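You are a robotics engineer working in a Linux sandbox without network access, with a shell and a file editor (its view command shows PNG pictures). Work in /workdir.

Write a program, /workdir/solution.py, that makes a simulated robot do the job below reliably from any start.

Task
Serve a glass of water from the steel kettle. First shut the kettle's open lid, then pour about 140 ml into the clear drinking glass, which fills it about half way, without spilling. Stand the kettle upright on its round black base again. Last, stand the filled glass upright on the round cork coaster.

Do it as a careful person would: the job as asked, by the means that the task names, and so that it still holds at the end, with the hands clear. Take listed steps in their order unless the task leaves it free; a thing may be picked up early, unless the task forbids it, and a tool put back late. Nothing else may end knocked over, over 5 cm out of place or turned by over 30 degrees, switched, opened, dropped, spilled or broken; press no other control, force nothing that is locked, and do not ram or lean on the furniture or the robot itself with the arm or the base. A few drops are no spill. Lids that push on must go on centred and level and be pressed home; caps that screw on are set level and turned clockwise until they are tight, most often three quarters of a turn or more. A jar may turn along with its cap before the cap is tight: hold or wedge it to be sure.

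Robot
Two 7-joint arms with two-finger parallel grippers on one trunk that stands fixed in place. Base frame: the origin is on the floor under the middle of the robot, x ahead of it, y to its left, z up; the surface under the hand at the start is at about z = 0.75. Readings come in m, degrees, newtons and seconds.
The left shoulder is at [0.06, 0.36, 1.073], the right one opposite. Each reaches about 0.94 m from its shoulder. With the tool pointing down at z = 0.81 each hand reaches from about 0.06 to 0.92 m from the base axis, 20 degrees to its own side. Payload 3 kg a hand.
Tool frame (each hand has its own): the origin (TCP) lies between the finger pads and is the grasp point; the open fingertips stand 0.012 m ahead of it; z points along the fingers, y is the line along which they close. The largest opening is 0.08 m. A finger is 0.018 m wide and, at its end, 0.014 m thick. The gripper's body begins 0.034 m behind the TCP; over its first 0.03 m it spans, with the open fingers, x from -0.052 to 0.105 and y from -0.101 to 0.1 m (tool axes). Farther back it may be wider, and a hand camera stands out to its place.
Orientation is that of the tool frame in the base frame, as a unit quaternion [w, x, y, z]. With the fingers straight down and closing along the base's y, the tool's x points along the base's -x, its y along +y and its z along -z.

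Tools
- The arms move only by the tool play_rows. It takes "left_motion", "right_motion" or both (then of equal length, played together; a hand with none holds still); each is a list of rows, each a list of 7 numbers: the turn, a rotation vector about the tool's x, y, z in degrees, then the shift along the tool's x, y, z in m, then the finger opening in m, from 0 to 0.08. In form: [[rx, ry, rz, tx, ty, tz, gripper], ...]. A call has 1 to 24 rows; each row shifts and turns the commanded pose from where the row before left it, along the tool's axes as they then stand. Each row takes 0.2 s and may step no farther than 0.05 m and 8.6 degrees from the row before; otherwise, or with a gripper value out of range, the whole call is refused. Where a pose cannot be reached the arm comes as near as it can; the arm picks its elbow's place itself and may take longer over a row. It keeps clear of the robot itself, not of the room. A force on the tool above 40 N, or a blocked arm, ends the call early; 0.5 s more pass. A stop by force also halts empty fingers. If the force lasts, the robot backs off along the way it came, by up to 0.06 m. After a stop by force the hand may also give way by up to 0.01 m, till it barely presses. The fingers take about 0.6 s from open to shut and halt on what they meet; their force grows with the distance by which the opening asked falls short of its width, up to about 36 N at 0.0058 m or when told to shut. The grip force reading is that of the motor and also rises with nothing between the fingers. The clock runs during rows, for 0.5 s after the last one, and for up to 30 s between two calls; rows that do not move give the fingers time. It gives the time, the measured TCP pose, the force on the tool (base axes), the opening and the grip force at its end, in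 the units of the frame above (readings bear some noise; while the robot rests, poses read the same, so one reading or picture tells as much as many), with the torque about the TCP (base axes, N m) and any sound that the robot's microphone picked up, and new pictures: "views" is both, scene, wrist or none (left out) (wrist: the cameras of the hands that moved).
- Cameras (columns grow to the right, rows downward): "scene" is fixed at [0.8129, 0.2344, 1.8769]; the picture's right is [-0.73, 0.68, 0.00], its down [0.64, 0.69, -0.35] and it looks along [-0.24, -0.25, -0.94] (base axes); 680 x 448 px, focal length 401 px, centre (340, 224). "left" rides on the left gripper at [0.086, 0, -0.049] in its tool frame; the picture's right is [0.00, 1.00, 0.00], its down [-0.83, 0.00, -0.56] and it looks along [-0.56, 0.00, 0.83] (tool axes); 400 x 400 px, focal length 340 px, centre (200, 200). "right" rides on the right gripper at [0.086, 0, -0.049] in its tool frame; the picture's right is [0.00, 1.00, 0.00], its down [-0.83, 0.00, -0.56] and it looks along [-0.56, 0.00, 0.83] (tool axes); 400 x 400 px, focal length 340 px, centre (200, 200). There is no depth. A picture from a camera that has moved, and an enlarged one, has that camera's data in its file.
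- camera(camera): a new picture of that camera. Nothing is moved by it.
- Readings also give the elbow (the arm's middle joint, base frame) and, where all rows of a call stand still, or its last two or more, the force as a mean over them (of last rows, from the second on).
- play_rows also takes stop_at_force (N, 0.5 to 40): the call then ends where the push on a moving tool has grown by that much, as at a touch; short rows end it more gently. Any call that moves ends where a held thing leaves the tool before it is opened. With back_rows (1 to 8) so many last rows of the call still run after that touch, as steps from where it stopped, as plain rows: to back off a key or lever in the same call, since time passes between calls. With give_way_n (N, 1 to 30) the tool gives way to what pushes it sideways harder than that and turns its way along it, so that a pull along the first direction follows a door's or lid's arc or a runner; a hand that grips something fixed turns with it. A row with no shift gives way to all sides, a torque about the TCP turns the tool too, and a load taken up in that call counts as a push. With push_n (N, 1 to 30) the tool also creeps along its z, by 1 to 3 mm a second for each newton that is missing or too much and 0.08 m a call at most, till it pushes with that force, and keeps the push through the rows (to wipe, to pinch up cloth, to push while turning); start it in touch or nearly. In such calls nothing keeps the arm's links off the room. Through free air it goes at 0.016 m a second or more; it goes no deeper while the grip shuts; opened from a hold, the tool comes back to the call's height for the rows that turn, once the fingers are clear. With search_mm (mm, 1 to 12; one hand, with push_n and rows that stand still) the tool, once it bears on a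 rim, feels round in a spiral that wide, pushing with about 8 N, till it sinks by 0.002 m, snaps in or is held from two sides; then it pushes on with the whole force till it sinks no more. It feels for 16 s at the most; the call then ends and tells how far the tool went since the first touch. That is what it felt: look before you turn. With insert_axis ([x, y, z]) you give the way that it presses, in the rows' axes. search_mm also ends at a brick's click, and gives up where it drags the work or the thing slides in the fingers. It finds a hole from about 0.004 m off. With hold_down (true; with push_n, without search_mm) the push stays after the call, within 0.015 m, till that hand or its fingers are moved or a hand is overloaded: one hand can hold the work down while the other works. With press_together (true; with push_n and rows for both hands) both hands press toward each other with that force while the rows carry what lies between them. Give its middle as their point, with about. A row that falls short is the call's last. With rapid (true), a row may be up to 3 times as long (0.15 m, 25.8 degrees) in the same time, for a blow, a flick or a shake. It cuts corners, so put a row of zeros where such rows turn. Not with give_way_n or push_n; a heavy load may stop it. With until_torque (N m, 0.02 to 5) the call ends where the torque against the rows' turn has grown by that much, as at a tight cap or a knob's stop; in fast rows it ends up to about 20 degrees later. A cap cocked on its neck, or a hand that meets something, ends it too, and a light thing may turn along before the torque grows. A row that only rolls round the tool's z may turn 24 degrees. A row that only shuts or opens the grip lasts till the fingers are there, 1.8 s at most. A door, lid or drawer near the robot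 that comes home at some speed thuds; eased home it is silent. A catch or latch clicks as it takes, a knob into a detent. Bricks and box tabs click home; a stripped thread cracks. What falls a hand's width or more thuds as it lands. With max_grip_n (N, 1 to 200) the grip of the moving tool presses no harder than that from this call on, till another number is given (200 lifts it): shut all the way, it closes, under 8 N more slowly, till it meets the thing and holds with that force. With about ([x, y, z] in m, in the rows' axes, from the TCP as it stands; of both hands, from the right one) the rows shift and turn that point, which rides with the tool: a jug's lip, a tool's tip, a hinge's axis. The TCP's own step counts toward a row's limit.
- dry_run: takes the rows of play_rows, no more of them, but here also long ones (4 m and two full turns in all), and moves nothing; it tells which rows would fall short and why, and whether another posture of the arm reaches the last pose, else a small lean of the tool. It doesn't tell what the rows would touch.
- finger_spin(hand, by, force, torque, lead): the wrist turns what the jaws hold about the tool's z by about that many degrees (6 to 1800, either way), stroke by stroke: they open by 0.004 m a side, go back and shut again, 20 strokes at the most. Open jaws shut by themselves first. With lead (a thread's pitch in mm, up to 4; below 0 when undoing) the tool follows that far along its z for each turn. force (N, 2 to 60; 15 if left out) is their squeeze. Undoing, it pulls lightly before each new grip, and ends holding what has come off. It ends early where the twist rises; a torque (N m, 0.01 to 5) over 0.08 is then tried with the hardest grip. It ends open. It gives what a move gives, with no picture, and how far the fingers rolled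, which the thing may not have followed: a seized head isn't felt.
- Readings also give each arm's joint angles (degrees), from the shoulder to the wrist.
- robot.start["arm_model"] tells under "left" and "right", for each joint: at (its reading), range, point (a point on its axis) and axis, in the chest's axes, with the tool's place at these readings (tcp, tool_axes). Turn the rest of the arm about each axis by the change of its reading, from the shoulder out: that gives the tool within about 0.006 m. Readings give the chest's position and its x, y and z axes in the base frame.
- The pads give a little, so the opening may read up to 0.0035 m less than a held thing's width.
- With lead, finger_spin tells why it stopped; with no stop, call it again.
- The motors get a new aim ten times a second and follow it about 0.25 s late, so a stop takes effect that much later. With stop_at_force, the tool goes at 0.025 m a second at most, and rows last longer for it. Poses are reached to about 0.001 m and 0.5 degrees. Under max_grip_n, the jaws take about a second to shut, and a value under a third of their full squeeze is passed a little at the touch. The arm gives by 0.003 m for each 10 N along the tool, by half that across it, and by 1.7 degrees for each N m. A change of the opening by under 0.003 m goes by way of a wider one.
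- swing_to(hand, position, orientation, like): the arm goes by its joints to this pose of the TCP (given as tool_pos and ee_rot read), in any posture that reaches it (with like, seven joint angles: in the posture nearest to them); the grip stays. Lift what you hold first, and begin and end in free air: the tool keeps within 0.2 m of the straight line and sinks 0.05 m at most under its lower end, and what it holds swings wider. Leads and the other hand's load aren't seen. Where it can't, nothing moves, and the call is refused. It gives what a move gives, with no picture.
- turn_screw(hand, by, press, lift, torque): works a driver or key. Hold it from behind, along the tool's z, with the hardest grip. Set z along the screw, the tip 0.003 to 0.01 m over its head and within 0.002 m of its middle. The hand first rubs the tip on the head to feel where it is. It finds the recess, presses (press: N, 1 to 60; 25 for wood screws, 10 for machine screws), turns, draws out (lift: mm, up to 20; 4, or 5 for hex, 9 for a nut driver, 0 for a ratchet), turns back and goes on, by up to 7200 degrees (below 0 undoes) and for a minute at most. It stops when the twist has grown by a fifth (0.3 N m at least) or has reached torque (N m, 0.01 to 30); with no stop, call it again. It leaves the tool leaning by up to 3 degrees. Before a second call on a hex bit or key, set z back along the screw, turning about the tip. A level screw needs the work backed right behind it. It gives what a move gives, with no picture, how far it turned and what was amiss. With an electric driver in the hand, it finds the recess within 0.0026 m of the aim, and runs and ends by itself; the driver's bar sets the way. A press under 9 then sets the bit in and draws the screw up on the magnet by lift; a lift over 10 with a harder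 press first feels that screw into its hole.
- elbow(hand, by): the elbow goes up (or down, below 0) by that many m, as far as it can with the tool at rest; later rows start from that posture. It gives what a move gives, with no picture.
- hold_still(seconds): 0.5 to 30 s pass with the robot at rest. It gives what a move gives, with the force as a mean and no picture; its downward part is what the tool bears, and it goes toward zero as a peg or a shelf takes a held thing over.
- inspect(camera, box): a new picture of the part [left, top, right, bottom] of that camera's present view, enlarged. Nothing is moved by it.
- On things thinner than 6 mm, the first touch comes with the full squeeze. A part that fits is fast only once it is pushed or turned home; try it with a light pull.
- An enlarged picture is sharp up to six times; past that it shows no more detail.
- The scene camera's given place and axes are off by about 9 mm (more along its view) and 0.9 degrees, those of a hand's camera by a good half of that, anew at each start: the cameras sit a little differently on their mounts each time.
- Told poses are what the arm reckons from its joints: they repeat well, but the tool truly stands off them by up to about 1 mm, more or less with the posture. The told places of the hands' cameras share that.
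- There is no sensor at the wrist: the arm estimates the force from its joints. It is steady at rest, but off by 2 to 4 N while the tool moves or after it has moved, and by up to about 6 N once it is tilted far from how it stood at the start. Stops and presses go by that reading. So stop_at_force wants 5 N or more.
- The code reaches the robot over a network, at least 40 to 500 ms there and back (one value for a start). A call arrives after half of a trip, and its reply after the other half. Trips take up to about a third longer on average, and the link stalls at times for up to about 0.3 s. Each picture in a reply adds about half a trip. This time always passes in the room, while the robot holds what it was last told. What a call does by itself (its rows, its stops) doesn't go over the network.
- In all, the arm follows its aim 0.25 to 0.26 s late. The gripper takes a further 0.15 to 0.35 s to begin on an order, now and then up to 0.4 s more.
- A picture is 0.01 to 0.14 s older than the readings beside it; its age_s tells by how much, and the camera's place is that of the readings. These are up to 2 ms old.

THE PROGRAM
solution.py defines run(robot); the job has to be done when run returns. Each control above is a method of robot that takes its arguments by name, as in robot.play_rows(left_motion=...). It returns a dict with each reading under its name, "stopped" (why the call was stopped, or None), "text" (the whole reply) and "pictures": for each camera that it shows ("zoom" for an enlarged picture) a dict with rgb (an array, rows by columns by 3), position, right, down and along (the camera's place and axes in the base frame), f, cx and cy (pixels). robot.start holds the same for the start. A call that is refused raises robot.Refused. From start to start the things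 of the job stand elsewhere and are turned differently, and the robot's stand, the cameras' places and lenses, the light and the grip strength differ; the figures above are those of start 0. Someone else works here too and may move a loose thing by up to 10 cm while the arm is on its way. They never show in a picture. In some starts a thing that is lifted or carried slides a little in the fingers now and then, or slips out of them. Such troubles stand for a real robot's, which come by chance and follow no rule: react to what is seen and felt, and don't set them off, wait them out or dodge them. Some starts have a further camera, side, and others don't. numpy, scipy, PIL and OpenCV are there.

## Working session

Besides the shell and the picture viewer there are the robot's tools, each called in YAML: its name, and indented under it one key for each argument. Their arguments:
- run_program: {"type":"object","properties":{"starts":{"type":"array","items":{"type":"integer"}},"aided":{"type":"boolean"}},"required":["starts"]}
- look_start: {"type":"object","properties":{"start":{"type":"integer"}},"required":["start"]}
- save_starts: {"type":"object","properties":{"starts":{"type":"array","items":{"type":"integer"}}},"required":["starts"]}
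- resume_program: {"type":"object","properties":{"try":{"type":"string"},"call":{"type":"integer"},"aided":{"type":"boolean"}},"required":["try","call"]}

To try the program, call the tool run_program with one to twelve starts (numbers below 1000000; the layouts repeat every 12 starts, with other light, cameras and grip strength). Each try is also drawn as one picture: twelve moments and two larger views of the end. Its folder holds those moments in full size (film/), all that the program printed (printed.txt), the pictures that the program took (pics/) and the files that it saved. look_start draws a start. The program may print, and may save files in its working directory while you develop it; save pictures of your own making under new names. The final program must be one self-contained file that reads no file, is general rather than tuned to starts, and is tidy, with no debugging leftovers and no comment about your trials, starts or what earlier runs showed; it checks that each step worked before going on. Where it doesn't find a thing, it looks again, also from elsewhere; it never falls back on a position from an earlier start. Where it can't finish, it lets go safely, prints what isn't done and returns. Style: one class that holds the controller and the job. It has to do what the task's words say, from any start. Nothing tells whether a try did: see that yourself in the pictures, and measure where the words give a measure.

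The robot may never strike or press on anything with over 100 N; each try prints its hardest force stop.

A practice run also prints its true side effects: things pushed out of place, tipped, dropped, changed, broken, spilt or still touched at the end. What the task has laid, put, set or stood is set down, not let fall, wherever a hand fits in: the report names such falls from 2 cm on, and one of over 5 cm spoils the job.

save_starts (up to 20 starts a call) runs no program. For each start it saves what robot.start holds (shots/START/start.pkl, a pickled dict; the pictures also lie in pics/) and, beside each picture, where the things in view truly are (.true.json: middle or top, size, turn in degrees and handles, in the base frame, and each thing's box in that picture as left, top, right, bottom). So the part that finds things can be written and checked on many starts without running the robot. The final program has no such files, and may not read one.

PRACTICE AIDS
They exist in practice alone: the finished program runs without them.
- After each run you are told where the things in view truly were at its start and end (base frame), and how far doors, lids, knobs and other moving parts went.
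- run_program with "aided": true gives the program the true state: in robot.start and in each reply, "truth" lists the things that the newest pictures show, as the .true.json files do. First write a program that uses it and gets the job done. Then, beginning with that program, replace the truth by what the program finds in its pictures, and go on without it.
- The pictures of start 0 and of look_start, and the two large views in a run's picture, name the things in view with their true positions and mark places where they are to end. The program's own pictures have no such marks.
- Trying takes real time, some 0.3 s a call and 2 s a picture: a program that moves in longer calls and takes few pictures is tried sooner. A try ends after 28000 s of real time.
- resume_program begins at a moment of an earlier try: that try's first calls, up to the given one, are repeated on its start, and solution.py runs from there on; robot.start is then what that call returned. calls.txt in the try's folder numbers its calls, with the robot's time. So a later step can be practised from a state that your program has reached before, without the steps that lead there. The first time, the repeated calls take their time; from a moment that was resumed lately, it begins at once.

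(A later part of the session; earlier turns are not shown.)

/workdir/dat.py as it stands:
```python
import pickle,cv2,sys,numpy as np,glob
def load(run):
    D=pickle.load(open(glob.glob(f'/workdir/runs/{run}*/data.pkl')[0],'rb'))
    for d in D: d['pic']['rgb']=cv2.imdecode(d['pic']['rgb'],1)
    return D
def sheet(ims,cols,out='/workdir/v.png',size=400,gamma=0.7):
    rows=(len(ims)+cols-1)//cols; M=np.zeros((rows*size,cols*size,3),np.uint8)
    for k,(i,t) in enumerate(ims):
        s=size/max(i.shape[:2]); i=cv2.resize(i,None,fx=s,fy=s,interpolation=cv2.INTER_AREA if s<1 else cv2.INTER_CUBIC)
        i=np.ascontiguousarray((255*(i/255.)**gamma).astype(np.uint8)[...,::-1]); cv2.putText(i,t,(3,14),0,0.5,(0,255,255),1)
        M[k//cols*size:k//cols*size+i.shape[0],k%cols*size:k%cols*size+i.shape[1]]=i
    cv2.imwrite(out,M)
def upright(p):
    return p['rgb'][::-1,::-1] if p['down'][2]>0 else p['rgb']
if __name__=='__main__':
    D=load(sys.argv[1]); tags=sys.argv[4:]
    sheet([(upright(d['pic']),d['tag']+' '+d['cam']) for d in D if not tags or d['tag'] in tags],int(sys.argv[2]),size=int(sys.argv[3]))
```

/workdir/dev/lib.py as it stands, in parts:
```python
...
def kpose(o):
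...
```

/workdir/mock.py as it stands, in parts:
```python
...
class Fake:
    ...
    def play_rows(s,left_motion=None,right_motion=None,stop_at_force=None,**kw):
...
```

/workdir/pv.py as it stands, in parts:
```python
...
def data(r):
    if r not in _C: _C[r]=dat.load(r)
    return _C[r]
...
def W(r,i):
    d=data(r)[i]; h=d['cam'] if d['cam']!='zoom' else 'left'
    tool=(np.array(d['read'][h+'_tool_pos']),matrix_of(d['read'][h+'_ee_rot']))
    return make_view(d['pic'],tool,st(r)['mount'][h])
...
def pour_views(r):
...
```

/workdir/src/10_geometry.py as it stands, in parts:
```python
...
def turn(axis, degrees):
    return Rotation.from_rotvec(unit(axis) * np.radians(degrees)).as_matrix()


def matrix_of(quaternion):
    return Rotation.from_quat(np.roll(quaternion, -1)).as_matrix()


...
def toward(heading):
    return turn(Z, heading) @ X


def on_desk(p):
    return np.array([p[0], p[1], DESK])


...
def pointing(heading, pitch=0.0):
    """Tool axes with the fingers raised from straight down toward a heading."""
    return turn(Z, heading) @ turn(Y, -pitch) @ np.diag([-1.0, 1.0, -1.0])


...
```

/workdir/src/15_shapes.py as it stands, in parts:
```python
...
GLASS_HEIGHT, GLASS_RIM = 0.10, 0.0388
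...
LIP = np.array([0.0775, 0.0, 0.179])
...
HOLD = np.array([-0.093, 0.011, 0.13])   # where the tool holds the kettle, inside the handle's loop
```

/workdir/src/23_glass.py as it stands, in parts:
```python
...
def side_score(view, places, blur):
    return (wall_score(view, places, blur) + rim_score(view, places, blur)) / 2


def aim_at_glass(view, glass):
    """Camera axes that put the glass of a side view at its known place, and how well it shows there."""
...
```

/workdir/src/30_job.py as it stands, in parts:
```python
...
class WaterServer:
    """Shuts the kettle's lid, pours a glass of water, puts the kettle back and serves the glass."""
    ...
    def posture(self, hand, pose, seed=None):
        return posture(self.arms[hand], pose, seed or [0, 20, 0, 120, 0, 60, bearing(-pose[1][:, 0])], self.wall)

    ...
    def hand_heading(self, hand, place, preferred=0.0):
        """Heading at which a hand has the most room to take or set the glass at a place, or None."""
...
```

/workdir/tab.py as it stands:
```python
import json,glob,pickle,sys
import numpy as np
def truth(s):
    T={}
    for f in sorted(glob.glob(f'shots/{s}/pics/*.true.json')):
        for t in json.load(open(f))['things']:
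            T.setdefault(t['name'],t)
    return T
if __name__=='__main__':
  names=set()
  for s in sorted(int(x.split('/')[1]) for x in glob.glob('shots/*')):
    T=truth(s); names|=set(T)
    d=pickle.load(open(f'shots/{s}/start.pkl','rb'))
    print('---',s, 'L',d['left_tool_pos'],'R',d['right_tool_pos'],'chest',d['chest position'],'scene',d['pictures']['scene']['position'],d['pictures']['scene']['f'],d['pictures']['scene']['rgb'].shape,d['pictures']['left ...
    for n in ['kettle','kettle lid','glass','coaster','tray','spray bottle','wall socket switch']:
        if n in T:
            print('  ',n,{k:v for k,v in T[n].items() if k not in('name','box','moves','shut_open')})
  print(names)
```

```bash
cd /workdir; awk '/serve_glass/{f=1} f' runs/018_start8/trace.txt | cut -c1-200 | sed 's/serve_glass\///; s/bring_glass\///'
```

```text
 135.3 #102 swing l scan/swing [0.38, 0.2999, 1.2503] F [0.7, 0.0, 1.2] w 0.08 
 135.3 #103 pic34 left scan 
 135.3       find_round cork_score ([0.8392 0.0601 0.75  ] 0.318)
 137.9 #104 swing l scan/swing [0.42, -0.0509, 1.2494] F [0.7, 0.7, 1.7] w 0.08 
 137.9 #105 pic35 left scan 
 137.9       find_round cork_score ([ 0.4644 -0.1088  0.75  ] 0.646)
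 140.4 #106 swing l hover/swing [0.5653, 0.1947, 1.0105] F [-1.1, -1.8, -1.2] w 0.08 
 140.4 #107 pic36 left hover 
 140.4       find_round rim_score ([0.6449 0.194  0.75  ] 0.918)
 142.0 #108 play_ l hover [0.5996, 0.1934, 0.9291] F [0.2, -0.1, -0.3] w 0.08 
 142.0 #109 pic37 left hover 
 142.0       find_round rim_score ([0.6451 0.1942 0.75  ] 0.865)
 143.4 #110 play_ l hover [0.6, 0.1949, 0.8761] F [-0.3, 0.2, 1.4] w 0.08 
 143.4 #111 pic38 left hover 
 143.4       find_round rim_score ([0.6444 0.1948 0.75  ] 0.628)
 145.2 #112 play_ l grasp_glass [0.5995, 0.194, 0.8208] F [0.5, 0.3, 1.6] w 0.08 
 147.1 #113 play_ l grasp_glass [0.6445, 0.1951, 0.8212] F [-1.9, -0.6, 0.3] w 0.08 
 148.7 #114 play_ l grasp_glass/grip [0.6444, 0.1946, 0.8212] F [-1.3, -0.6, -0.3] w 0.076 
 150.2 #115 play_ l carry_glass [0.6439, 0.1949, 0.8402] F [-0.4, -0.4, -4.8] w 0.076 
 152.6 #116 play_ l carry_glass [0.465, 0.194, 0.8422] F [1.2, -1.0, 0.3] w 0.0772 
 156.6 #117 play_ l carry_glass [0.4663, -0.1085, 0.8419] F [1.3, 1.9, 3.8] w 0.0772 
 156.6 #118 pic39 left over_coaster  TRUE glass ((0.483, -0.108, 0.8), 0, None) TRUE coaster ((0.448, -0.179, 0.753), 0, None)
 156.6       find_round cork_score ([ 0.447  -0.1792  0.75  ] 0.344)
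 158.5 #119 play_ l over_coaster [0.4468, -0.179, 0.8423] F [-0.4, 1.6, 1.4] w 0.0772 
 158.5 #120 pic40 left over_coaster  TRUE glass ((0.463, -0.179, 0.8), 0, None) TRUE coaster ((0.417, -0.242, 0.753), 0, None)
 158.5       find_round cork_score ([ 0.4165 -0.2425  0.75  ] 0.300)
 160.3 #121 play_ l over_coaster [0.4158, -0.2419, 0.842] F [0.2, 1.0, 0.6] w 0.0772 
 160.3 #122 pic41 left over_coaster  TRUE glass ((0.432, -0.242, 0.8), 0, None) TRUE coaster ((0.378, -0.298, 0.753), 0, None)
 160.3       find_round cork_score ([ 0.377  -0.2987  0.75  ] 0.292)
 162.2 #123 play_ l over_coaster [0.3766, -0.2988, 0.8421] F [-0.7, 1.1, 0.3] w 0.0772 
 163.6 #124 play_ l set_glass_down [0.3768, -0.2993, 0.842] F [-0.5, -0.7, 0.2] w 0.0772 STOP stopped in row 4 (left hand): the force on the tool changed by as much as was aske
 164.9 #125 play_ l set_glass_down [0.3768, -0.2992, 0.8419] F [-0.8, -0.4, 0.7] w 0.0772 STOP stopped in row 3 (left hand): the force on the tool changed by as much as was ask
 165.9 #126 play_ l set_glass_down/release_glass/grip [0.3768, -0.2992, 0.8419] F [-0.9, -0.5, 0.6] w 0.08 
 167.8 #127 play_ l set_glass_down/release_glass [0.332, -0.299, 0.8422] F [1.6, -0.8, -1.2] w 0.08 
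 169.0 #128 play_ l set_glass_down/release_glass/rise [0.3324, -0.2993, 0.9391] F [0.1, -0.1, -0.4] w 0.08 
 169.0 #129 pic42 left bring_glass  TRUE glass ((0.393, -0.299, 0.8), 0, None) TRUE coaster ((0.332, -0.348, 0.753), 0, None)
 169.0       find_round cork_score ([ 0.3304 -0.3485  0.75  ] 0.650)
 169.0       find_round rim_score ([ 0.3875 -0.2981  0.756 ] 0.545)
 170.7 #130 swing l hover/swing [0.3072, -0.2977, 1.0163] F [0.5, -1.0, 0.1] w 0.08 
 170.7 #131 pic43 left hover 
 170.7       find_round rim_score ([ 0.3888 -0.2997  0.756 ] 0.725)
 172.1 #132 play_ l hover [0.3441, -0.3004, 0.9364] F [-0.1, -0.2, 1.4] w 0.08 
 172.1 #133 pic44 left hover 
 172.1       find_round rim_score ([ 0.3882 -0.2971  0.756 ] 0.490)
 173.7 #134 play_ l hover [0.3433, -0.2974, 0.8803] F [0.5, 0.2, 1.2] w 0.08 
 173.7 #135 pic45 left hover 
 173.7       find_round rim_score ([ 0.3857 -0.2965  0.756 ] 0.401)
 175.3 #136 play_ l grasp_glass [0.34, -0.2967, 0.8275] F [0.4, 0.2, 1.2] w 0.08 
 177.1 #137 play_ l grasp_glass [0.3856, -0.2963, 0.8264] F [-1.7, -2.9, 2.1] w 0.08 
 178.8 #138 play_ l grasp_glass/grip [0.3857, -0.296, 0.8267] F [-0.9, -0.4, 1.1] w 0.0756 
 180.0 #139 play_ l carry_glass [0.3863, -0.296, 0.8403] F [0.3, -0.3, -4.9] w 0.0756 
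 180.9 #140 play_ l carry_glass [0.3852, -0.2964, 0.8413] F [0.0, -0.4, -4.2] w 0.0756 
 182.4 #141 play_ l carry_glass [0.3303, -0.3482, 0.84] F [0.9, 0.2, -3.2] w 0.0756 
 182.4 #142 pic46 left over_coaster  TRUE glass ((0.342, -0.348, 0.814), 1, None)
 182.4       find_round cork_score ([ 0.3298 -0.3476  0.75  ] 0.333)
 184.8 #143 play_ l set_glass_down [0.3305, -0.3488, 0.8327] F [0.0, -0.1, -1.8] w 0.0756 STOP stopped in row 7 (left hand): the force on the tool changed by as much as was ask
 186.2 #144 play_ l set_glass_down [0.3306, -0.3489, 0.8326] F [0.2, -0.1, -1.1] w 0.0756 STOP stopped in row 4 (left hand): the force on the tool changed by as much as was ask
 187.4 #145 play_ l set_glass_down/release_glass/grip [0.3306, -0.349, 0.8327] F [0.0, 0.3, 0.7] w 0.08 
 189.7 #146 play_ l set_glass_down/release_glass [0.2855, -0.3483, 0.8322] F [1.9, -0.2, 0.1] w 0.08 
 191.6 #147 play_ l set_glass_down/release_glass/rise [0.2856, -0.3478, 0.9401] F [0.0, -1.1, -0.1] w 0.08 
 191.6 #148 pic47 left bring_glass  TRUE glass ((0.342, -0.349, 0.806), 0, None)
 191.6       find_round cork_score ([ 0.3303 -0.3483  0.75  ] 0.392)
 191.6       find_round rim_score ([ 0.342  -0.3493  0.756 ] 0.816)
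 192.9 #149 play_ l rise [0.2859, -0.3484, 0.9696] F [-0.7, -0.5, -0.3] w 0.08 
 196.1 #150 swing l let_go/rest/swing [0.3798, 0.2994, 1.2501] F [0.9, -0.8, -0.1] w 0.08 
```

```bash
cd /workdir; cat > summ.py <<'EOF'
"""summary of aided trace runs: python summ.py PREFIX"""
from pv import *
sys.path.insert(0,'dev'); from lib import kpose
for path in sorted(glob.glob(f'/workdir/runs/{sys.argv[1]}*'),key=lambda p:(p.split('_')[0],int(p.split('start')[-1].split('_')[0]))):
    r=path.split('/')[-1]; D=pickle.load(open(path+'/data.pkl','rb')); L=pickle.load(open(path+'/log.pkl','rb')); T=open(path+'/trace.txt').read()
    print(r,'ml',[int(float(x)) for x in re.findall(r'water_in +([\d.]+)',T) if float(x)>0])
    ws=[]
    for l in L:
        if 'left_tool_pos' in l and any(k in l['who'] for k in('grasp_glass/grip','carry_glass','over_coaster')):
            h='left' if 'left_motion' in l['kw'] else 'right'; ws.append(('|' if 'grasp' in l['who'] else '')+'%.1f'%(1000*l[h+'_grip_width']))
    print('    glass w',' '.join(ws))
    out=[]; last=None
    for d in D:
        if d['truth'] and (d['tag'].startswith('pour') or d['tag']=='put_kettle_back') and d['read']['right_grip_width']>0.04:
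            k=kpose(d)
            if k is None: continue
            O,R=k; p=np.array(d['read']['right_tool_pos']); Rt=matrix_of(d['read']['right_ee_rot'])
            lip=(R.T@R)@LIP; rel=(Rt@np.array([[-1.0,0,0],[0,0,-1],[0,-1,0]]).T).T
            v=(rel@(O+R@LIP-p)-(LIP-HOLD))*1000
            if last is None or np.abs(v-last).max()>4: out.append('%d°%s'%(np.degrees(np.arccos(R[2,2])),v.round().astype(int))); last=v
    print('    lip in hand',' '.join(out))
EOF
python summ.py 018
cat > t_a.py <<'EOF'
from pv import *
ims=[]
for r,ii in(('018_start0',[14]),('018_start8',[38,39,42,46]),('018_start3',[10,11,12])):
    for i in ii: d=data(r)[i]; ims.append((dat.upright(d['pic']),f'{r} {i}'))
sheet(ims,4,size=400)
EOF
python t_a.py
```

```text
018_start0 ml []
    glass w |75.1 75.1 75.1 75.1
    lip in hand 
018_start2 ml [22, 42, 70, 100, 127, 132]
    glass w |75.9 75.9 75.9 |75.4 75.4 75.4 75.4
    lip in hand 21°[ 2 -2  1] 53°[ 0 -3  6] 3°[ 1 -3  1]
018_start3 ml []
    glass w 
    lip in hand 
018_start5 ml [19, 41, 74, 97, 122, 143, 146]
    glass w |76.0 76.0 76.0 76.0 |76.2 76.2 76.2 76.2
    lip in hand 21°[ 2 -3  1] 53°[-1 -5  6]
018_start6 ml [12, 32, 64, 87, 117, 131, 139]
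    glass w |75.6 75.6 75.6 75.6 |75.6 75.6 75.6 75.6 75.6
    lip in hand 20°[ 0 -4  1] 66°[-1 -4  6]
018_start7 ml [22, 59, 91, 113, 134, 139]
    glass w |74.3 74.3 74.3 74.3 |74.3 74.3 74.3 74.3
    lip in hand 19°[-1 -2  1] 52°[-2 -2  6] 2°[-1 -4  1]
018_start8 ml [19, 56, 81, 109, 132, 133]
    glass w |76.0 76.0 76.0 76.0 |76.0 76.0 77.2 77.2 77.2 77.2 77.2 |75.6 75.6 75.6 75.6
    lip in hand 19°[ 0 -2  1] 53°[-1 -2  5]
018_start10 ml [21, 45, 79, 108, 127, 133]
    glass w |75.2 75.2 75.2 75.2 |75.2 75.2 75.2 75.2 75.2
    lip in hand 20°[ 2 -4  2] 54°[-1 -5  7] 4°[ 1 -4  2]
018_start11 ml [10, 27, 44, 97, 111, 130, 131]
    glass w |75.3 75.3 75.3 75.3 |76.0 76.0 76.0 76.0
    lip in hand 20°[ 0 -3  2] 53°[-2 -4  7] 4°[-1 -4  3]
018_start13 ml [37, 69, 100, 121, 140, 143]
    glass w |76.0 76.0 76.0 76.0 |76.0 76.0 76.0 76.0
    lip in hand 20°[ 2 -3  3] 53°[-1 -4  8] 2°[ 0 -4  3]
```

View /workdir/v.png

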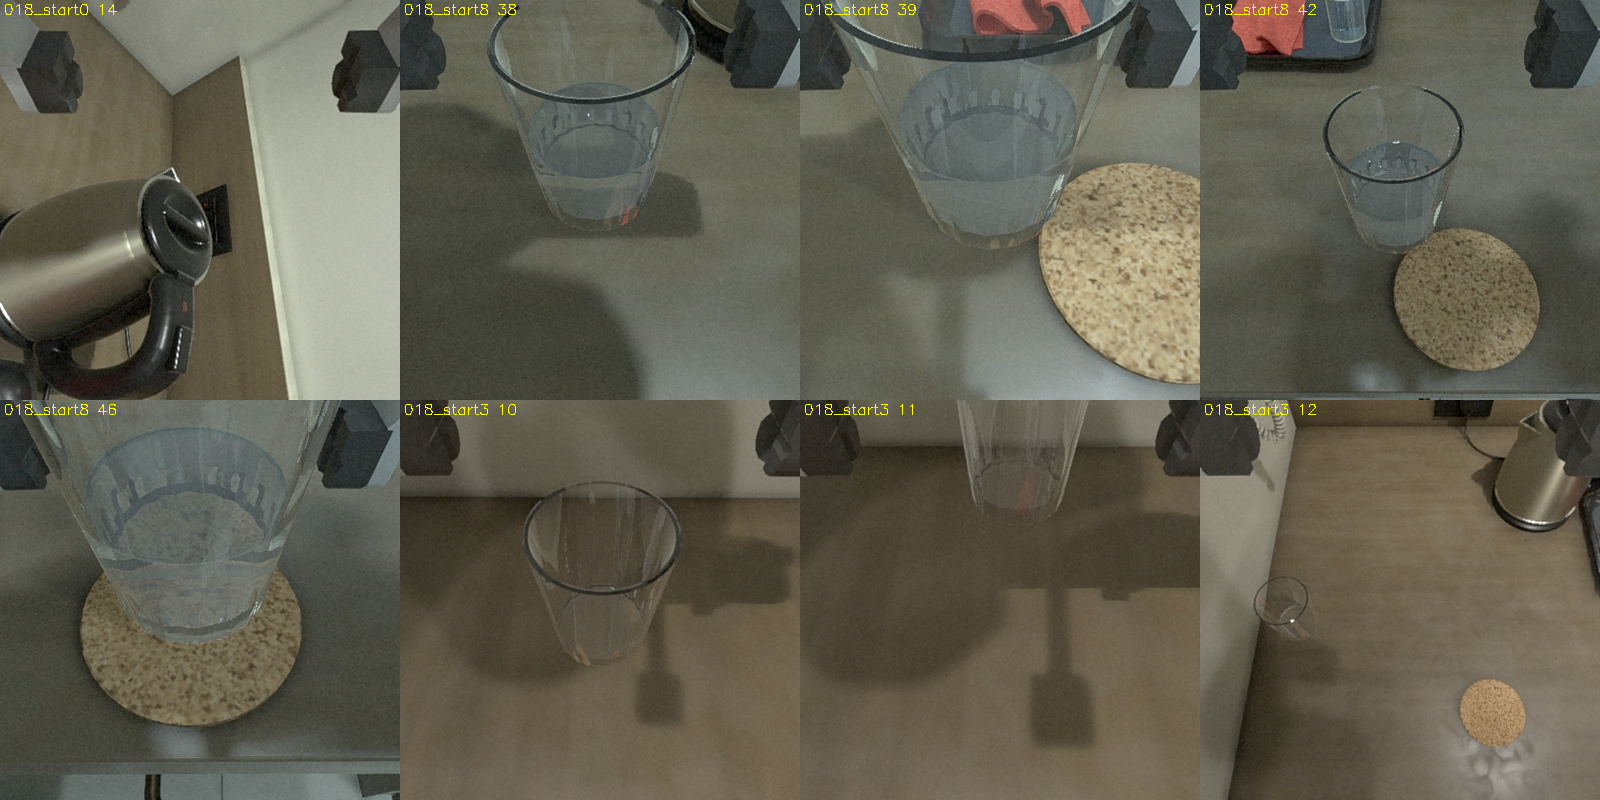

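```bash
cd /workdir; python - <<'EOF'
from tab import truth
T=truth(2)
for n in('coiled cord','hair dryer','hair dryer lead','hair dryer plug','kettle base','tray','spray bottle','glass','coaster'):
    if n in T: print(n,{k:v for k,v in T[n].items() if k not in('name',)})
import glob,json
names=set()
for f in glob.glob('shots/*/*.true.json')+glob.glob('shots/*/pics/*.true.json'):
    j=json.load(open(f)); j=j if isinstance(j,list) else j.get('things',j)
    for t in j: names.add(t['name'])
print(names)
EOF
cat > t_a.py <<'EOF'
from pv import *
ims=[]
for r,ii in(('018_start0',[5,8,10]),('018_start11',[5,8,9])):
    for i in ii: d=data(r)[i]; ims.append((dat.upright(d['pic']),f'{r} {i}'))
sheet(ims,3,size=450)
EOF
python t_a.py; grep -E "hover|grasp_glass " runs/018_start{0,11,2}/trace.txt | grep -v pic | cut -c1-140 | awk -F: '{c[$1]++} c[$1]<=5'
```

```text
coiled cord {'centre': [0.773, 0.541, 1.014], 'corners': [[0.789, 0.562, 1.083], [0.764, 0.564, 1.012], [0.763, 0.517, 1.028], [0.78, 0.515, 0.986]], 'top_z': 1.108, 'box': [271, 289, 336, 400]}
hair dryer {'centre': [0.81, 0.524, 1.168], 'size': [0.075, 0.147, 0.216], 'yaw': -89.0, 'tilt': 0, 'foot_top_z': [1.06, 1.276], 'handles': [[0.819, 0.523, 1.15]], 'box': [294, 376, 309, 400]}
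hair dryer lead {'centre': [0.773, 0.592, 1.217], 'corners': [[0.91, 0.584, 1.211], [0.91, 0.584, 1.211], [0.7, 0.595, 1.176], [0.7, 0.595, 1.157]], 'top_z': 1.282}
hair dryer plug {'centre': [0.906, 0.586, 1.182], 'size': [0.037, 0.041, 0.025], 'yaw': -3.0, 'tilt': 86, 'foot_top_z': [1.158, 1.205]}
tray {'centre': [0.71, -0.117, 0.759], 'size': [0.216, 0.24, 0.019], 'yaw': -93.0, 'tilt': 0, 'foot_top_z': [0.75, 0.769]}
spray bottle {'centre': [0.665, -0.186, 0.853], 'size': [0.067, 0.043, 0.199], 'yaw': -165.0, 'tilt': 0, 'foot_top_z': [0.754, 0.953]}
glass {'centre': [0.577, 0.441, 0.8], 'size': [0.08, 0.078, 0.1], 'yaw': 5.0, 'tilt': 0, 'foot_top_z': [0.75, 0.85], 'box': [183, 74, 248, 150]}
coaster {'top': [0.519, 0.217, 0.756], 'size': [0.08, 0.08], 'yaw': -155.0}
{'kettle lid', 'spray trigger', 'coaster', 'hair dryer', 'coiled cord', 'tray', 'kettle switch', 'spray bottle', 'red cloth', 'hair dryer switch', 'hair dryer plug', 'hair dryer lead', 'kettle base', 'wall socket switch', 'glass', 'kettle'}
runs/018_start0/trace.txt:  46.2 #30 swing l bring_glass/hover/swing [0.6767, 0.3785, 1.01] F [-0.1, -1.4, 1.5] w 0.0799 
runs/018_start0/trace.txt:  48.6 #32 play_ l bring_glass/hover [0.7107, 0.3792, 0.9302] F [-0.2, 1.1, -0.1] w 0.0799 
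runs/018_start0/trace.txt:  50.3 #34 play_ l bring_glass/hover [0.7096, 0.3797, 0.8747] F [-0.5, -0.6, 1.3] w 0.0799 
runs/018_start0/trace.txt:  52.2 #36 play_ l bring_glass/grasp_glass [0.7107, 0.3792, 0.8215] F [-0.8, 0.7, -0.5] w 0.0799 
runs/018_start0/trace.txt:  54.2 #37 play_ l bring_glass/grasp_glass [0.7552, 0.3789, 0.8212] F [-1.9, -1.1, -0.6] w 0.0799 
runs/018_start11/trace.txt:  36.8 #28 swing l bring_glass/hover/swing [0.6411, 0.3507, 1.01] F [0.7, -0.4, 1.6] w 0.0796 
runs/018_start11/trace.txt:  38.0 #30 play_ l bring_glass/hover [0.6395, 0.3857, 0.9305] F [-0.3, -0.9, 1.0] w 0.0796 
runs/018_start11/trace.txt:  39.2 #32 play_ l bring_glass/hover [0.6392, 0.3855, 0.8753] F [0.7, -0.8, 1.6] w 0.0796 
runs/018_start11/trace.txt:  40.8 #34 play_ l bring_glass/grasp_glass [0.638, 0.3854, 0.8202] F [1.5, 0.3, 1.2] w 0.0796 
runs/018_start11/trace.txt:  42.5 #35 play_ l bring_glass/grasp_glass [0.6385, 0.4308, 0.8215] F [0.3, 0.0, 0.4] w 0.0796 
runs/018_start2/trace.txt:  44.6 #28 swing l bring_glass/hover/swing [0.5783, 0.3575, 1.01] F [-0.3, -0.6, 0.6] w 0.0801 
runs/018_start2/trace.txt:  46.3 #30 play_ l bring_glass/hover [0.578, 0.3961, 0.9302] F [-0.8, -0.4, 0.1] w 0.0801 
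runs/018_start2/trace.txt:  48.0 #32 play_ l bring_glass/hover [0.5789, 0.3949, 0.8749] F [-0.4, -0.6, 0.0] w 0.0801 
runs/018_start2/trace.txt:  49.9 #34 play_ l bring_glass/grasp_glass [0.5768, 0.396, 0.8211] F [-0.2, -1.0, 0.7] w 0.0801 
runs/018_start2/trace.txt:  51.8 #35 play_ l bring_glass/grasp_glass [0.5766, 0.4409, 0.8206] F [0.0, -0.6, -0.1] w 0.0801 
```

View /workdir/v.png

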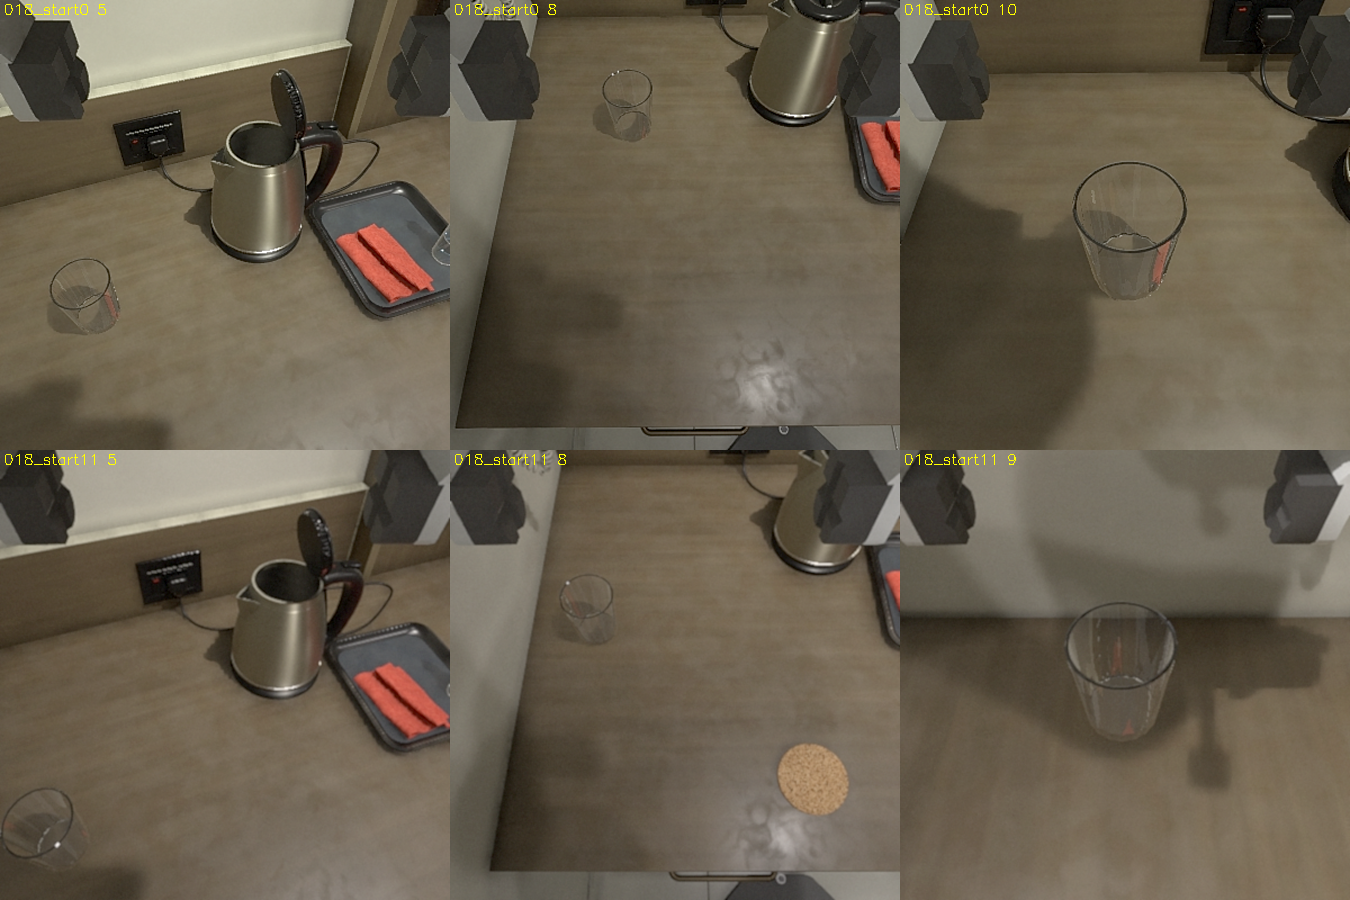

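```bash
cd /workdir; grep -n "grasp_glass/grip" runs/018_start6/trace.txt | cut -c1-150; sed -n '116,121p' runs/018_start6/calls.txt | cut -c1-150; cp solution.py /tmp/keep.py
cat > solution.py <<'EOF'
def run(robot):
    robot.play_rows(left_motion=[[0,0,0,0,0,-0.02,0]]*10)
    robot.play_rows(left_motion=[[0,0,0,0.02,0,0,0]]*2)
    o=robot.play_rows(left_motion=[[0,5,0,0,0,0,0]]*22)
    print(o['left_tool_pos'],o['left_ee_rot'],o['stopped'])
    robot.hold_still(seconds=4)
EOF
```

```text
53:  49.7 #38 play_ l bring_glass/grasp_glass/grip [0.4323, 0.2811, 0.821] F [-2.2, -2.0, 0.2] w 0.0756 
158: 141.8 #116 play_ l serve_glass/bring_glass/grasp_glass/grip [0.6927, 0.1948, 0.8206] F [-1.3, -2.6, 0.4] w 0.0756 
116 141.8 s play_rows
117 143.2 s play_rows
118 146.2 s play_rows
119 150.5 s play_rows
120 150.6 s camera
121 151.4 s play_rows
```

resume_program:
  try: "018_start6"
  call: 118
  aided: true

```text
start 6: the program ran to its end; ended at 159 s after 4 calls; force stops 0; side effects: glass tipped; spilled 134 ml or g; glass is still touched; something was spilt; picture: runs/019_start6/film.png
truly, at the start (base frame, m): kettle lid middle [0.882, 0.001, 0.996], turned to 79.9 degrees (shut 0.0, open 80.0); kettle middle [0.882, 0.008, 0.858], turned -93.0 degrees; glass middle [0.432, 0.281, 0.8], turned -147.0 degrees; coaster top [0.39, -0.136, 0.756], turned -9.0 degrees; wall socket switch middle [0.469, 0.541, 1.076], turned to 0.0 degrees (shut 0.0, open 14.0); hair dryer switch middle [0.851, 0.463, 1.128], slid to -0.0 (shut 0.0, open 0.012); coiled cord middle [0.823, 0.491, 1.014]; hair dryer middle [0.86, 0.474, 1.168], turned -89.0 degrees; spray trigger middle [0.736, -0.23, 0.917], turned to -0.0 degrees (shut 0.0, open 20.0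); coaster middle [0.39, -0.136, 0.753], turned -9.0 degrees; spray bottle middle [0.715, -0.236, 0.853], turned -165.0 degrees
truly, at the end (base frame, m): kettle lid middle [0.881, 0.036, 0.942], turned to -0.0 degrees (shut 0.0, open 80.0); kettle middle [0.882, 0.009, 0.858], turned -88.0 degrees; glass middle [0.4, 0.195, 1.048], turned -62.0 degrees; coaster top [0.39, -0.136, 0.756], turned -9.0 degrees; wall socket switch middle [0.469, 0.541, 1.076], turned to 0.0 degrees (shut 0.0, open 14.0); left desk drawer middle [0.52, 0.228, 0.628], slid to 0.0 (shut 0.0, open 0.35); coaster middle [0.39, -0.136, 0.753], turned -9.0 degrees
truly, parts that move: kettle lid turns from 0 (shut) to 80 (open) degrees: 79.9 at the start, -0 to 79.9 on the way, -0 at the end; wall socket switch turns from 0 (shut) to 14 (open) degrees: 0 at the start, 0 to 0 on the way, 0 at the end; hair dryer switch slides from 0 (shut) to 12 (open) mm: -0 at the start, -0 to -0 on the way, -0 at the end; spray trigger turns from 0 (shut) to 20 (open) degrees: -0 at the start, -0 to -0 on the way, -0 at the end; kettle switch turns from 0 (shut) to 14 (open) degrees: 0 at the start, 0 to 0 on the way, 0 at the end; kettle socket switch turns from 0 (shut) to 14 (open) degrees: 14 at the start, 14 to 14 on the way, 14 at the end; left desk drawer slides from 0 (shut) to 350 (open) mm: 0 at the start, 0 to 0 on the way, 0 at the end
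[0.4199, 0.1951, 1.0416] [0.819, 0.0, -0.573, 0.0] None
```

```bash
cd /workdir; cat > t_r.py <<'EOF'
from pv import *
exec(open('src/30_job.py').read())
for n,B in((3,(.784,.035)),(0,(.834,.085)),(11,(.834,.035)),(6,(.884,.035))):
    class R: start=pickle.load(open(f'shots/{n}/start.pkl','rb'))
    w=WaterServer(R); w.wall=B[1]+.515; w.kettle=(on_desk(B),turn(Z,87))
    print('start',n)
    for gap in(0.045,0.08,0.11,0.14,0.18,0.22):
        row=[]
        for x in(0.36,0.42,0.5,0.6,0.7,0.8,0.86):
            g=on_desk([x,w.wall-gap]); h=w.hand_heading('left',g); cs=[]
            for hd in(80,60,45):
                ax=pointing(hd,35); rim=g+GLASS_RIM*ax[:,1]+0.087*Z
                cs.append(max(w.posture('left',(p,ax))[1] for p in(rim,rim+[0,-0.1,0.13],np.array([rim[0],w.wall-0.22,rim[2]]))))
            row.append('%4s/'%h+','.join('%2.0f'%min(c,99) for c in cs))
        print('  ',gap,' '.join(row))
EOF
time python t_r.py
```

```text
start 3
   0.045 None/99,99,99 None/99,99,99 None/99,99,99 None/99,18,31 None/ 5,17,31 None/ 4,17,31 None/ 4,17,31
   0.08   90/99,99,99   90/99,99,99   90/99,99,99   90/99, 7,15   90/ 1, 6,15   90/ 1, 6,14 None/ 0, 6,14
   0.11 None/99,99,99   90/99,99,99   90/99,99,99   90/99, 3,99   90/ 1, 1, 6   90/ 1, 1, 5   60/ 0, 1, 5
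   0.14 None/99,99,99   90/99,99,99   90/99,99,99   90/99, 2,99   90/99, 1, 1   90/ 1, 0, 1   60/ 0, 0, 1
   0.18 None/99,99,99   90/99,99,99   90/99,99,99   90/99, 2, 4   90/99, 1, 1   90/ 1, 0, 0   60/ 0, 0, 0
   0.22 None/99,99,99    0/99,99,99    0/99,99,99    0/99,99, 2    0/99, 1, 1    0/ 1, 0, 0    0/ 0, 0, 0
start 0
   0.045 None/99,99,99 None/99,99,99 None/99,99,99 None/ 6,20,31 None/ 5,17,31 None/ 4,17,31 None/ 4,17,31
   0.08   90/99,99,99   90/99,99,99   90/99,99,99   90/99, 7,15   90/ 1, 6,15   90/ 0, 6,14 None/ 0, 6,14
   0.11   90/99,99,99   90/99,99,99   90/99,99,99   90/99, 2, 6   90/ 1, 1, 6   90/ 0, 1, 5 None/ 0, 1, 5
   0.14   90/99,99,99   90/99,99,99   90/99,99,99   90/99, 2,99   90/ 1, 1, 1   90/ 0, 0, 1   60/ 0, 0, 1
   0.18 None/99,99,99   90/99,99,99   90/99,99,99   90/99, 2,99   90/ 1, 1, 1   90/ 0, 0, 0   60/ 0, 0, 0
   0.22 None/99,99,99    0/99,99,99    0/99,99,99    0/99, 2,99    0/99, 1, 1    0/ 0, 0, 0    0/ 0, 0, 0
start 11
   0.045 None/99,99,99 None/99,99,99 None/99,99,99 None/99,18,31 None/ 5,17,31 None/ 4,17,31 None/ 4,17,31
   0.08   90/99,99,99   90/99,99,99   90/99,99,99   90/99, 7,15   90/ 1, 6,15   90/ 1, 6,14 None/ 0, 6,14
   0.11 None/99,99,99   90/99,99,99   90/99,99,99   90/99, 3,99   90/ 1, 1, 6   90/ 1, 1, 5   60/ 0, 1, 5
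   0.14 None/99,99,99   90/99,99,99   90/99,99,99   90/99, 2,99   90/99, 1, 1   90/ 1, 0, 1   60/ 0, 0, 1
   0.18 None/99,99,99   90/99,99,99   90/99,99,99   90/99, 2, 4   90/99, 1, 1   90/ 1, 0, 0   60/ 0, 0, 0
   0.22 None/99,99,99    0/99,99,99    0/99,99,99    0/99, 2, 2    0/99, 1, 1    0/ 1, 0, 0    0/ 0, 0, 0
start 6
   0.045 None/99,99,99 None/99,99,99 None/99,99,99 None/99,18,31 None/ 5,17,31 None/ 4,17,31 None/ 4,17,31
   0.08   90/99,99,99   90/99,99,99   90/99,99,99   90/99, 7,15   90/ 1, 6,15   90/ 1, 6,14 None/ 0, 6,14
   0.11 None/99,99,99   90/99,99,99   90/99,99,99   90/99, 3,99   90/ 1, 1, 6   90/ 1, 1, 5   60/ 0, 1, 5
   0.14 None/99,99,99   90/99,99,99   90/99,99,99   90/99, 2,99   90/99, 1, 1   90/ 1, 0, 1   60/ 0, 0, 1
   0.18 None/99,99,99   90/99,99,99   90/99,99,99   90/99, 2, 4   90/99, 1, 1   90/ 1, 0, 0   60/ 0, 0, 0
   0.22 None/99,99,99    0/99,99,99    0/99,99,99    0/99, 2, 2    0/99, 1, 1    0/ 1, 0, 0    0/ 0, 0, 0
real	0m29.356s
user	0m29.184s
sys	0m0.131s
```

```bash
cd /workdir; cat > t_r.py <<'EOF'
from pv import *
exec(open('src/30_job.py').read())
n,B=3,(.784,.035)
class R: start=pickle.load(open(f'shots/{n}/start.pkl','rb'))
w=WaterServer(R); w.wall=B[1]+.515; w.kettle=(on_desk(B),turn(Z,87)); A=w.arms['left']; print(A['range'])
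rng=np.random.default_rng(0)
for x in(0.42,0.5,0.6):
  for hd,pi in((80,35),(80,20),(90,15)):
    g=on_desk([x,w.wall-0.06]); ax=pointing(hd,pi); rim=g-GLASS_RIM*ax[:,1]+0.087*Z
    for p in(rim,rim+[0,-0.1,0.13],np.array([rim[0],w.wall-0.2,rim[2]])):
        q,c=w.posture('left',(p,ax))
        best=min((w.posture('left',(p,ax),list(np.array([0,20,0,120,0,60,hd])+rng.normal(size=7)*[30,15,30,10,40,20,30])) for _ in range(6)),key=lambda t:t[1])
        print(x,hd,pi,p,None if q is None else q.round(),'%.1f'%c,'|',None if best[0] is None else best[0].round(),'%.1f'%best[1])
EOF
time python t_r.py
```

```text
[[-164.  164.]
 [ -99.   99.]
 [-164.  164.]
 [   6.  174.]
 [-164.  164.]
 [ -33.  179.]
 [-209.  119.]]
0.42 80 35 [0.4582 0.4833 0.837 ] None inf | [ 75.  43. -66. 157.  31.   7.  64.] 0.9
0.42 80 35 [0.4582 0.3833 0.967 ] None inf | [-54. -33.  64. 157. -10.  37.  95.] 0.0
0.42 80 35 [0.4582 0.35   0.837 ] None inf | [ 97.  44. -71. 155.  21.  22.  88.] 1.5
0.42 80 20 [0.4582 0.4833 0.837 ] [ 49.  15. -63. 156. -31.  11.  98.] 4.6 | [ 48.  14. -62. 156. -33.  11.  99.] 4.3
0.42 80 20 [0.4582 0.3833 0.967 ] [ -4. -17.   6. 155. -28.  42. 103.] 0.1 | [-26. -19.  30. 156. -16.  40.  95.] 0.0
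0.42 80 20 [0.4582 0.35   0.837 ] None inf | [-80. -55. 105. 151.  64.  38.  49.] 0.5
0.42 90 15 [0.4588 0.49   0.837 ] [ 46.  14. -58. 155. -11.  15.  89.] 3.7 | [ 53.  17. -63. 155.   2.  15.  79.] 1.7
0.42 90 15 [0.4588 0.39   0.967 ] [ -5. -16.   6. 153. -20.  44. 104.] 0.1 | [-28. -18.  29. 154. -10.  43.  97.] 0.0
0.42 90 15 [0.4588 0.35   0.837 ] None inf | None inf
0.5 80 35 [0.5382 0.4833 0.837 ] [ 55.  34. -61. 143. -23.  13. 103.] 2.7 | [ 55.  34. -61. 143. -23.  13. 103.] 0.9
0.5 80 35 [0.5382 0.3833 0.967 ] None inf | [-77. -17.  83. 142. -27.  41. 107.] 0.4
0.5 80 35 [0.5382 0.35   0.837 ] [ 76.  37. -62. 141.  -7.  25. 104.] 2.4 | [ 76.  37. -62. 141.  -7.  25. 104.] 0.4
0.5 80 20 [0.5382 0.4833 0.837 ] [ 29.  20. -40. 142. -22.  17.  92.] 2.7 | [ 25.  19. -37. 142. -26.  18.  95.] 2.4
0.5 80 20 [0.5382 0.3833 0.967 ] [-10.  -4.  12. 141. -28.  44. 103.] 0.3 | [-31.  -4.  33. 141. -26.  43. 101.] 0.0
0.5 80 20 [0.5382 0.35   0.837 ] None inf | [ 49.  20. -43. 142. -17.  24. 104.] 0.0
0.5 90 15 [0.5388 0.49   0.837 ] [ 24.  20. -36. 140. -10.  22.  89.] 2.4 | [ 28.  21. -39. 140.  -6.  21.  87.] 1.8
0.5 90 15 [0.5388 0.39   0.967 ] [-12.  -3.  12. 139. -20.  46. 105.] 0.4 | [ 94.  32. -94. 138.  24.  47.  72.] 0.2
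0.5 90 15 [0.5388 0.35   0.837 ] None inf | [ 42.  18. -36. 140. -10.  27. 105.] 0.2
0.6 80 35 [0.6382 0.4833 0.837 ] [ 34.  36. -42. 123. -28.  24. 105.] 1.5 | [ 63.  69. -67. 121.  51.  33.  51.] 0.4
0.6 80 35 [0.6382 0.3833 0.967 ] [ 30.  14. -25. 121. -39.  50. 112.] 1.1 | [ 53.  19. -50. 122. -29.  46. 106.] 0.1
0.6 80 35 [0.6382 0.35   0.837 ] [ 50.  37. -43. 121. -20.  33. 110.] 1.5 | [ 58.  42. -50. 122.  -8.  32. 101.] 1.0
0.6 80 20 [0.6382 0.4833 0.837 ] [  4.  27. -14. 122. -28.  28.  96.] 2.0 | [ 20.  30. -30. 123. -11.  25.  85.] 1.7
0.6 80 20 [0.6382 0.3833 0.967 ] [  8.  12.  -6. 121. -26.  47.  99.] 0.1 | [ 23.  12. -21. 121. -22.  46.  97.] 0.0
0.6 80 20 [0.6382 0.35   0.837 ] [ 22.  27. -18. 122. -22.  33. 105.] 0.2 | [ 35.  30. -31. 122. -10.  31.  96.] 0.0
0.6 90 15 [0.6388 0.49   0.837 ] [ 16.  30. -26. 120.  -4.  31.  86.] 1.9 | [ 42.  43. -51. 118.  31.  35.  63.] 1.5
0.6 90 15 [0.6388 0.39   0.967 ] [ 13.  13. -13. 119. -16.  50. 101.] 0.1 | [ 73.  81. -95. 114.  68.  81.  49.] 0.0
0.6 90 15 [0.6388 0.35   0.837 ] [ 18.  27. -15. 120. -14.  36. 107.] 0.2 | [ 34.  31. -30. 120.  -0.  35.  97.] 0.0
real	0m3.149s
user	0m3.100s
sys	0m0.096s
```

```bash
cd /workdir; cat > t_s.py <<'EOF'
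from pv import *
for path in sorted(glob.glob(f'/workdir/runs/{sys.argv[1]}*')):
    r=path.split('/')[-1]; L=pickle.load(open(path+'/log.pkl','rb')); T=open(path+'/trace.txt').read()
    if 'aim_at_glass' not in T: continue
    g=[l for l in L if l['who']=='take_kettle/lift_kettle' and l['stopped']]; op=[l for l in L if l['who']=='take_kettle/lift_kettle/grip'][0]
    s=[l for l in L if l['who']=='put_kettle_back' and l.get('stopped')][0]
    print(r,'touch',g[0]['right_tool_pos'] if g else None,'open z',op['right_tool_pos'][2],'set',s['right_tool_pos'],'F',s['right_force'][2],
      'clarity',re.findall(r'aim_at_glass .* ([\d.]+)\)',T),'held',re.findall(r'refine_held .* ([\d.]+)\)',T),'base',re.findall(r'base_score .* ([\d.]+)\)',T),'last',re.findall(r'find_kettle .* ([\d.]+)\)',T)[-2:])
EOF
python t_s.py '01[78]'
cat > t_z6.py <<'EOF'
from pv import *
for r in [p.split('/')[-1] for p in sorted(glob.glob('runs/01[78]*'))]:
    try: glass,wide,Zs=pour_views(r)
    except Exception as e: continue
    w0=W(r,[i for i,d in enumerate(data(r)) if d['tag'].startswith('pour') and d['cam']=='left'][0])
    ss=[float(side_score(v,glass[None],1.5)[0]) for i,v in Zs]
    off=[[max(aim_at_glass(w0,glass+d*toward(h))[1] for h in hs) for hs in((-45,135),(45,-135,0,90))] for d in(0.02,0.04)]
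    offz=[max(float(side_score(Zs[0][1],(glass+d*toward(h))[None],1.5)[0]) for h in range(0,360,45)) for d in(0.01,0.02,0.04)]
    print(r,'clarity %.2f'%aim_at_glass(w0,glass)[1],'zoom %.2f-%.2f'%(min(ss),max(ss)),'moved',np.round(off,2).tolist(),np.round(offz,2))
EOF
python t_z6.py
```

```text
017_start1 touch None open z 0.8797 set [0.8696, -0.0571, 0.8785] F -4.6 clarity ['0.529'] held ['0.306', '0.451'] base ['0.719'] last ['0.405', '0.540']
017_start4 touch [0.8171, -0.0562, 0.8823] open z 0.8797 set [0.8238, -0.0575, 0.8792] F 1.0 clarity ['0.480'] held ['0.261', '0.444'] base ['0.691'] last ['0.393', '0.528']
017_start9 touch [0.8179, -0.0562, 0.8818] open z 0.8794 set [0.8252, -0.0564, 0.8796] F 1.3 clarity ['0.571'] held ['0.277', '0.463'] base ['0.731'] last ['0.340', '0.566']
018_start10 touch [0.8186, -0.0579, 0.8825] open z 0.8802 set [0.8243, -0.0565, 0.8784] F -0.2 clarity ['0.549'] held ['0.296', '0.458'] base ['0.704'] last ['0.395', '0.550']
018_start11 touch None open z 0.8808 set [0.8227, -0.0563, 0.8772] F 0.9 clarity ['0.525'] held ['0.274', '0.439'] base ['0.708'] last ['0.417', '0.550']
017_start1 clarity 0.53 zoom 0.50-0.56 moved [[0.47, 0.54], [0.4, 0.28]] [0.44 0.23 0.16]
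017_start4 clarity 0.48 zoom 0.45-0.48 moved [[0.45, 0.49], [0.36, 0.2]] [0.5  0.23 0.14]
017_start9 clarity 0.57 zoom 0.56-0.62 moved [[0.48, 0.55], [0.43, 0.26]] [0.31 0.24 0.18]
018_start10 clarity 0.54 zoom 0.61-0.64 moved [[0.47, 0.51], [0.38, 0.26]] [0.37 0.2  0.19]
018_start11 clarity 0.52 zoom 0.41-0.44 moved [[0.47, 0.53], [0.4, 0.24]] [0.44 0.21 0.13]
018_start13 clarity 0.55 zoom 0.52-0.55 moved [[0.5, 0.54], [0.39, 0.28]] [0.5  0.22 0.16]
018_start2 clarity 0.54 zoom 0.51-0.54 moved [[0.47, 0.53], [0.4, 0.24]] [0.45 0.22 0.13]
018_start5 clarity 0.57 zoom 0.61-0.63 moved [[0.47, 0.53], [0.38, 0.24]] [0.34 0.17 0.15]
018_start6 clarity 0.53 zoom 0.47-0.54 moved [[0.45, 0.52], [0.43, 0.26]] [0.46 0.19 0.18]
018_start7 clarity 0.55 zoom 0.58-0.65 moved [[0.5, 0.53], [0.4, 0.3]] [0.34 0.21 0.19]
018_start8 clarity 0.61 zoom 0.64-0.67 moved [[0.49, 0.54], [0.44, 0.28]] [0.36 0.24 0.19]Traceback (most recent call last):
  File "/workdir/t_s.py", line 6, in <module>
    s=[l for l in L if l['who']=='put_kettle_back' and l.get('stopped')][0]
      ~~~~~~~~~~~~~~~~~~~~~~~~~~~~~~~~~~~~~~~~~~~~~~~~~~~~~~~~~~~~~~~~~~^^^
IndexError: list index out of range
```

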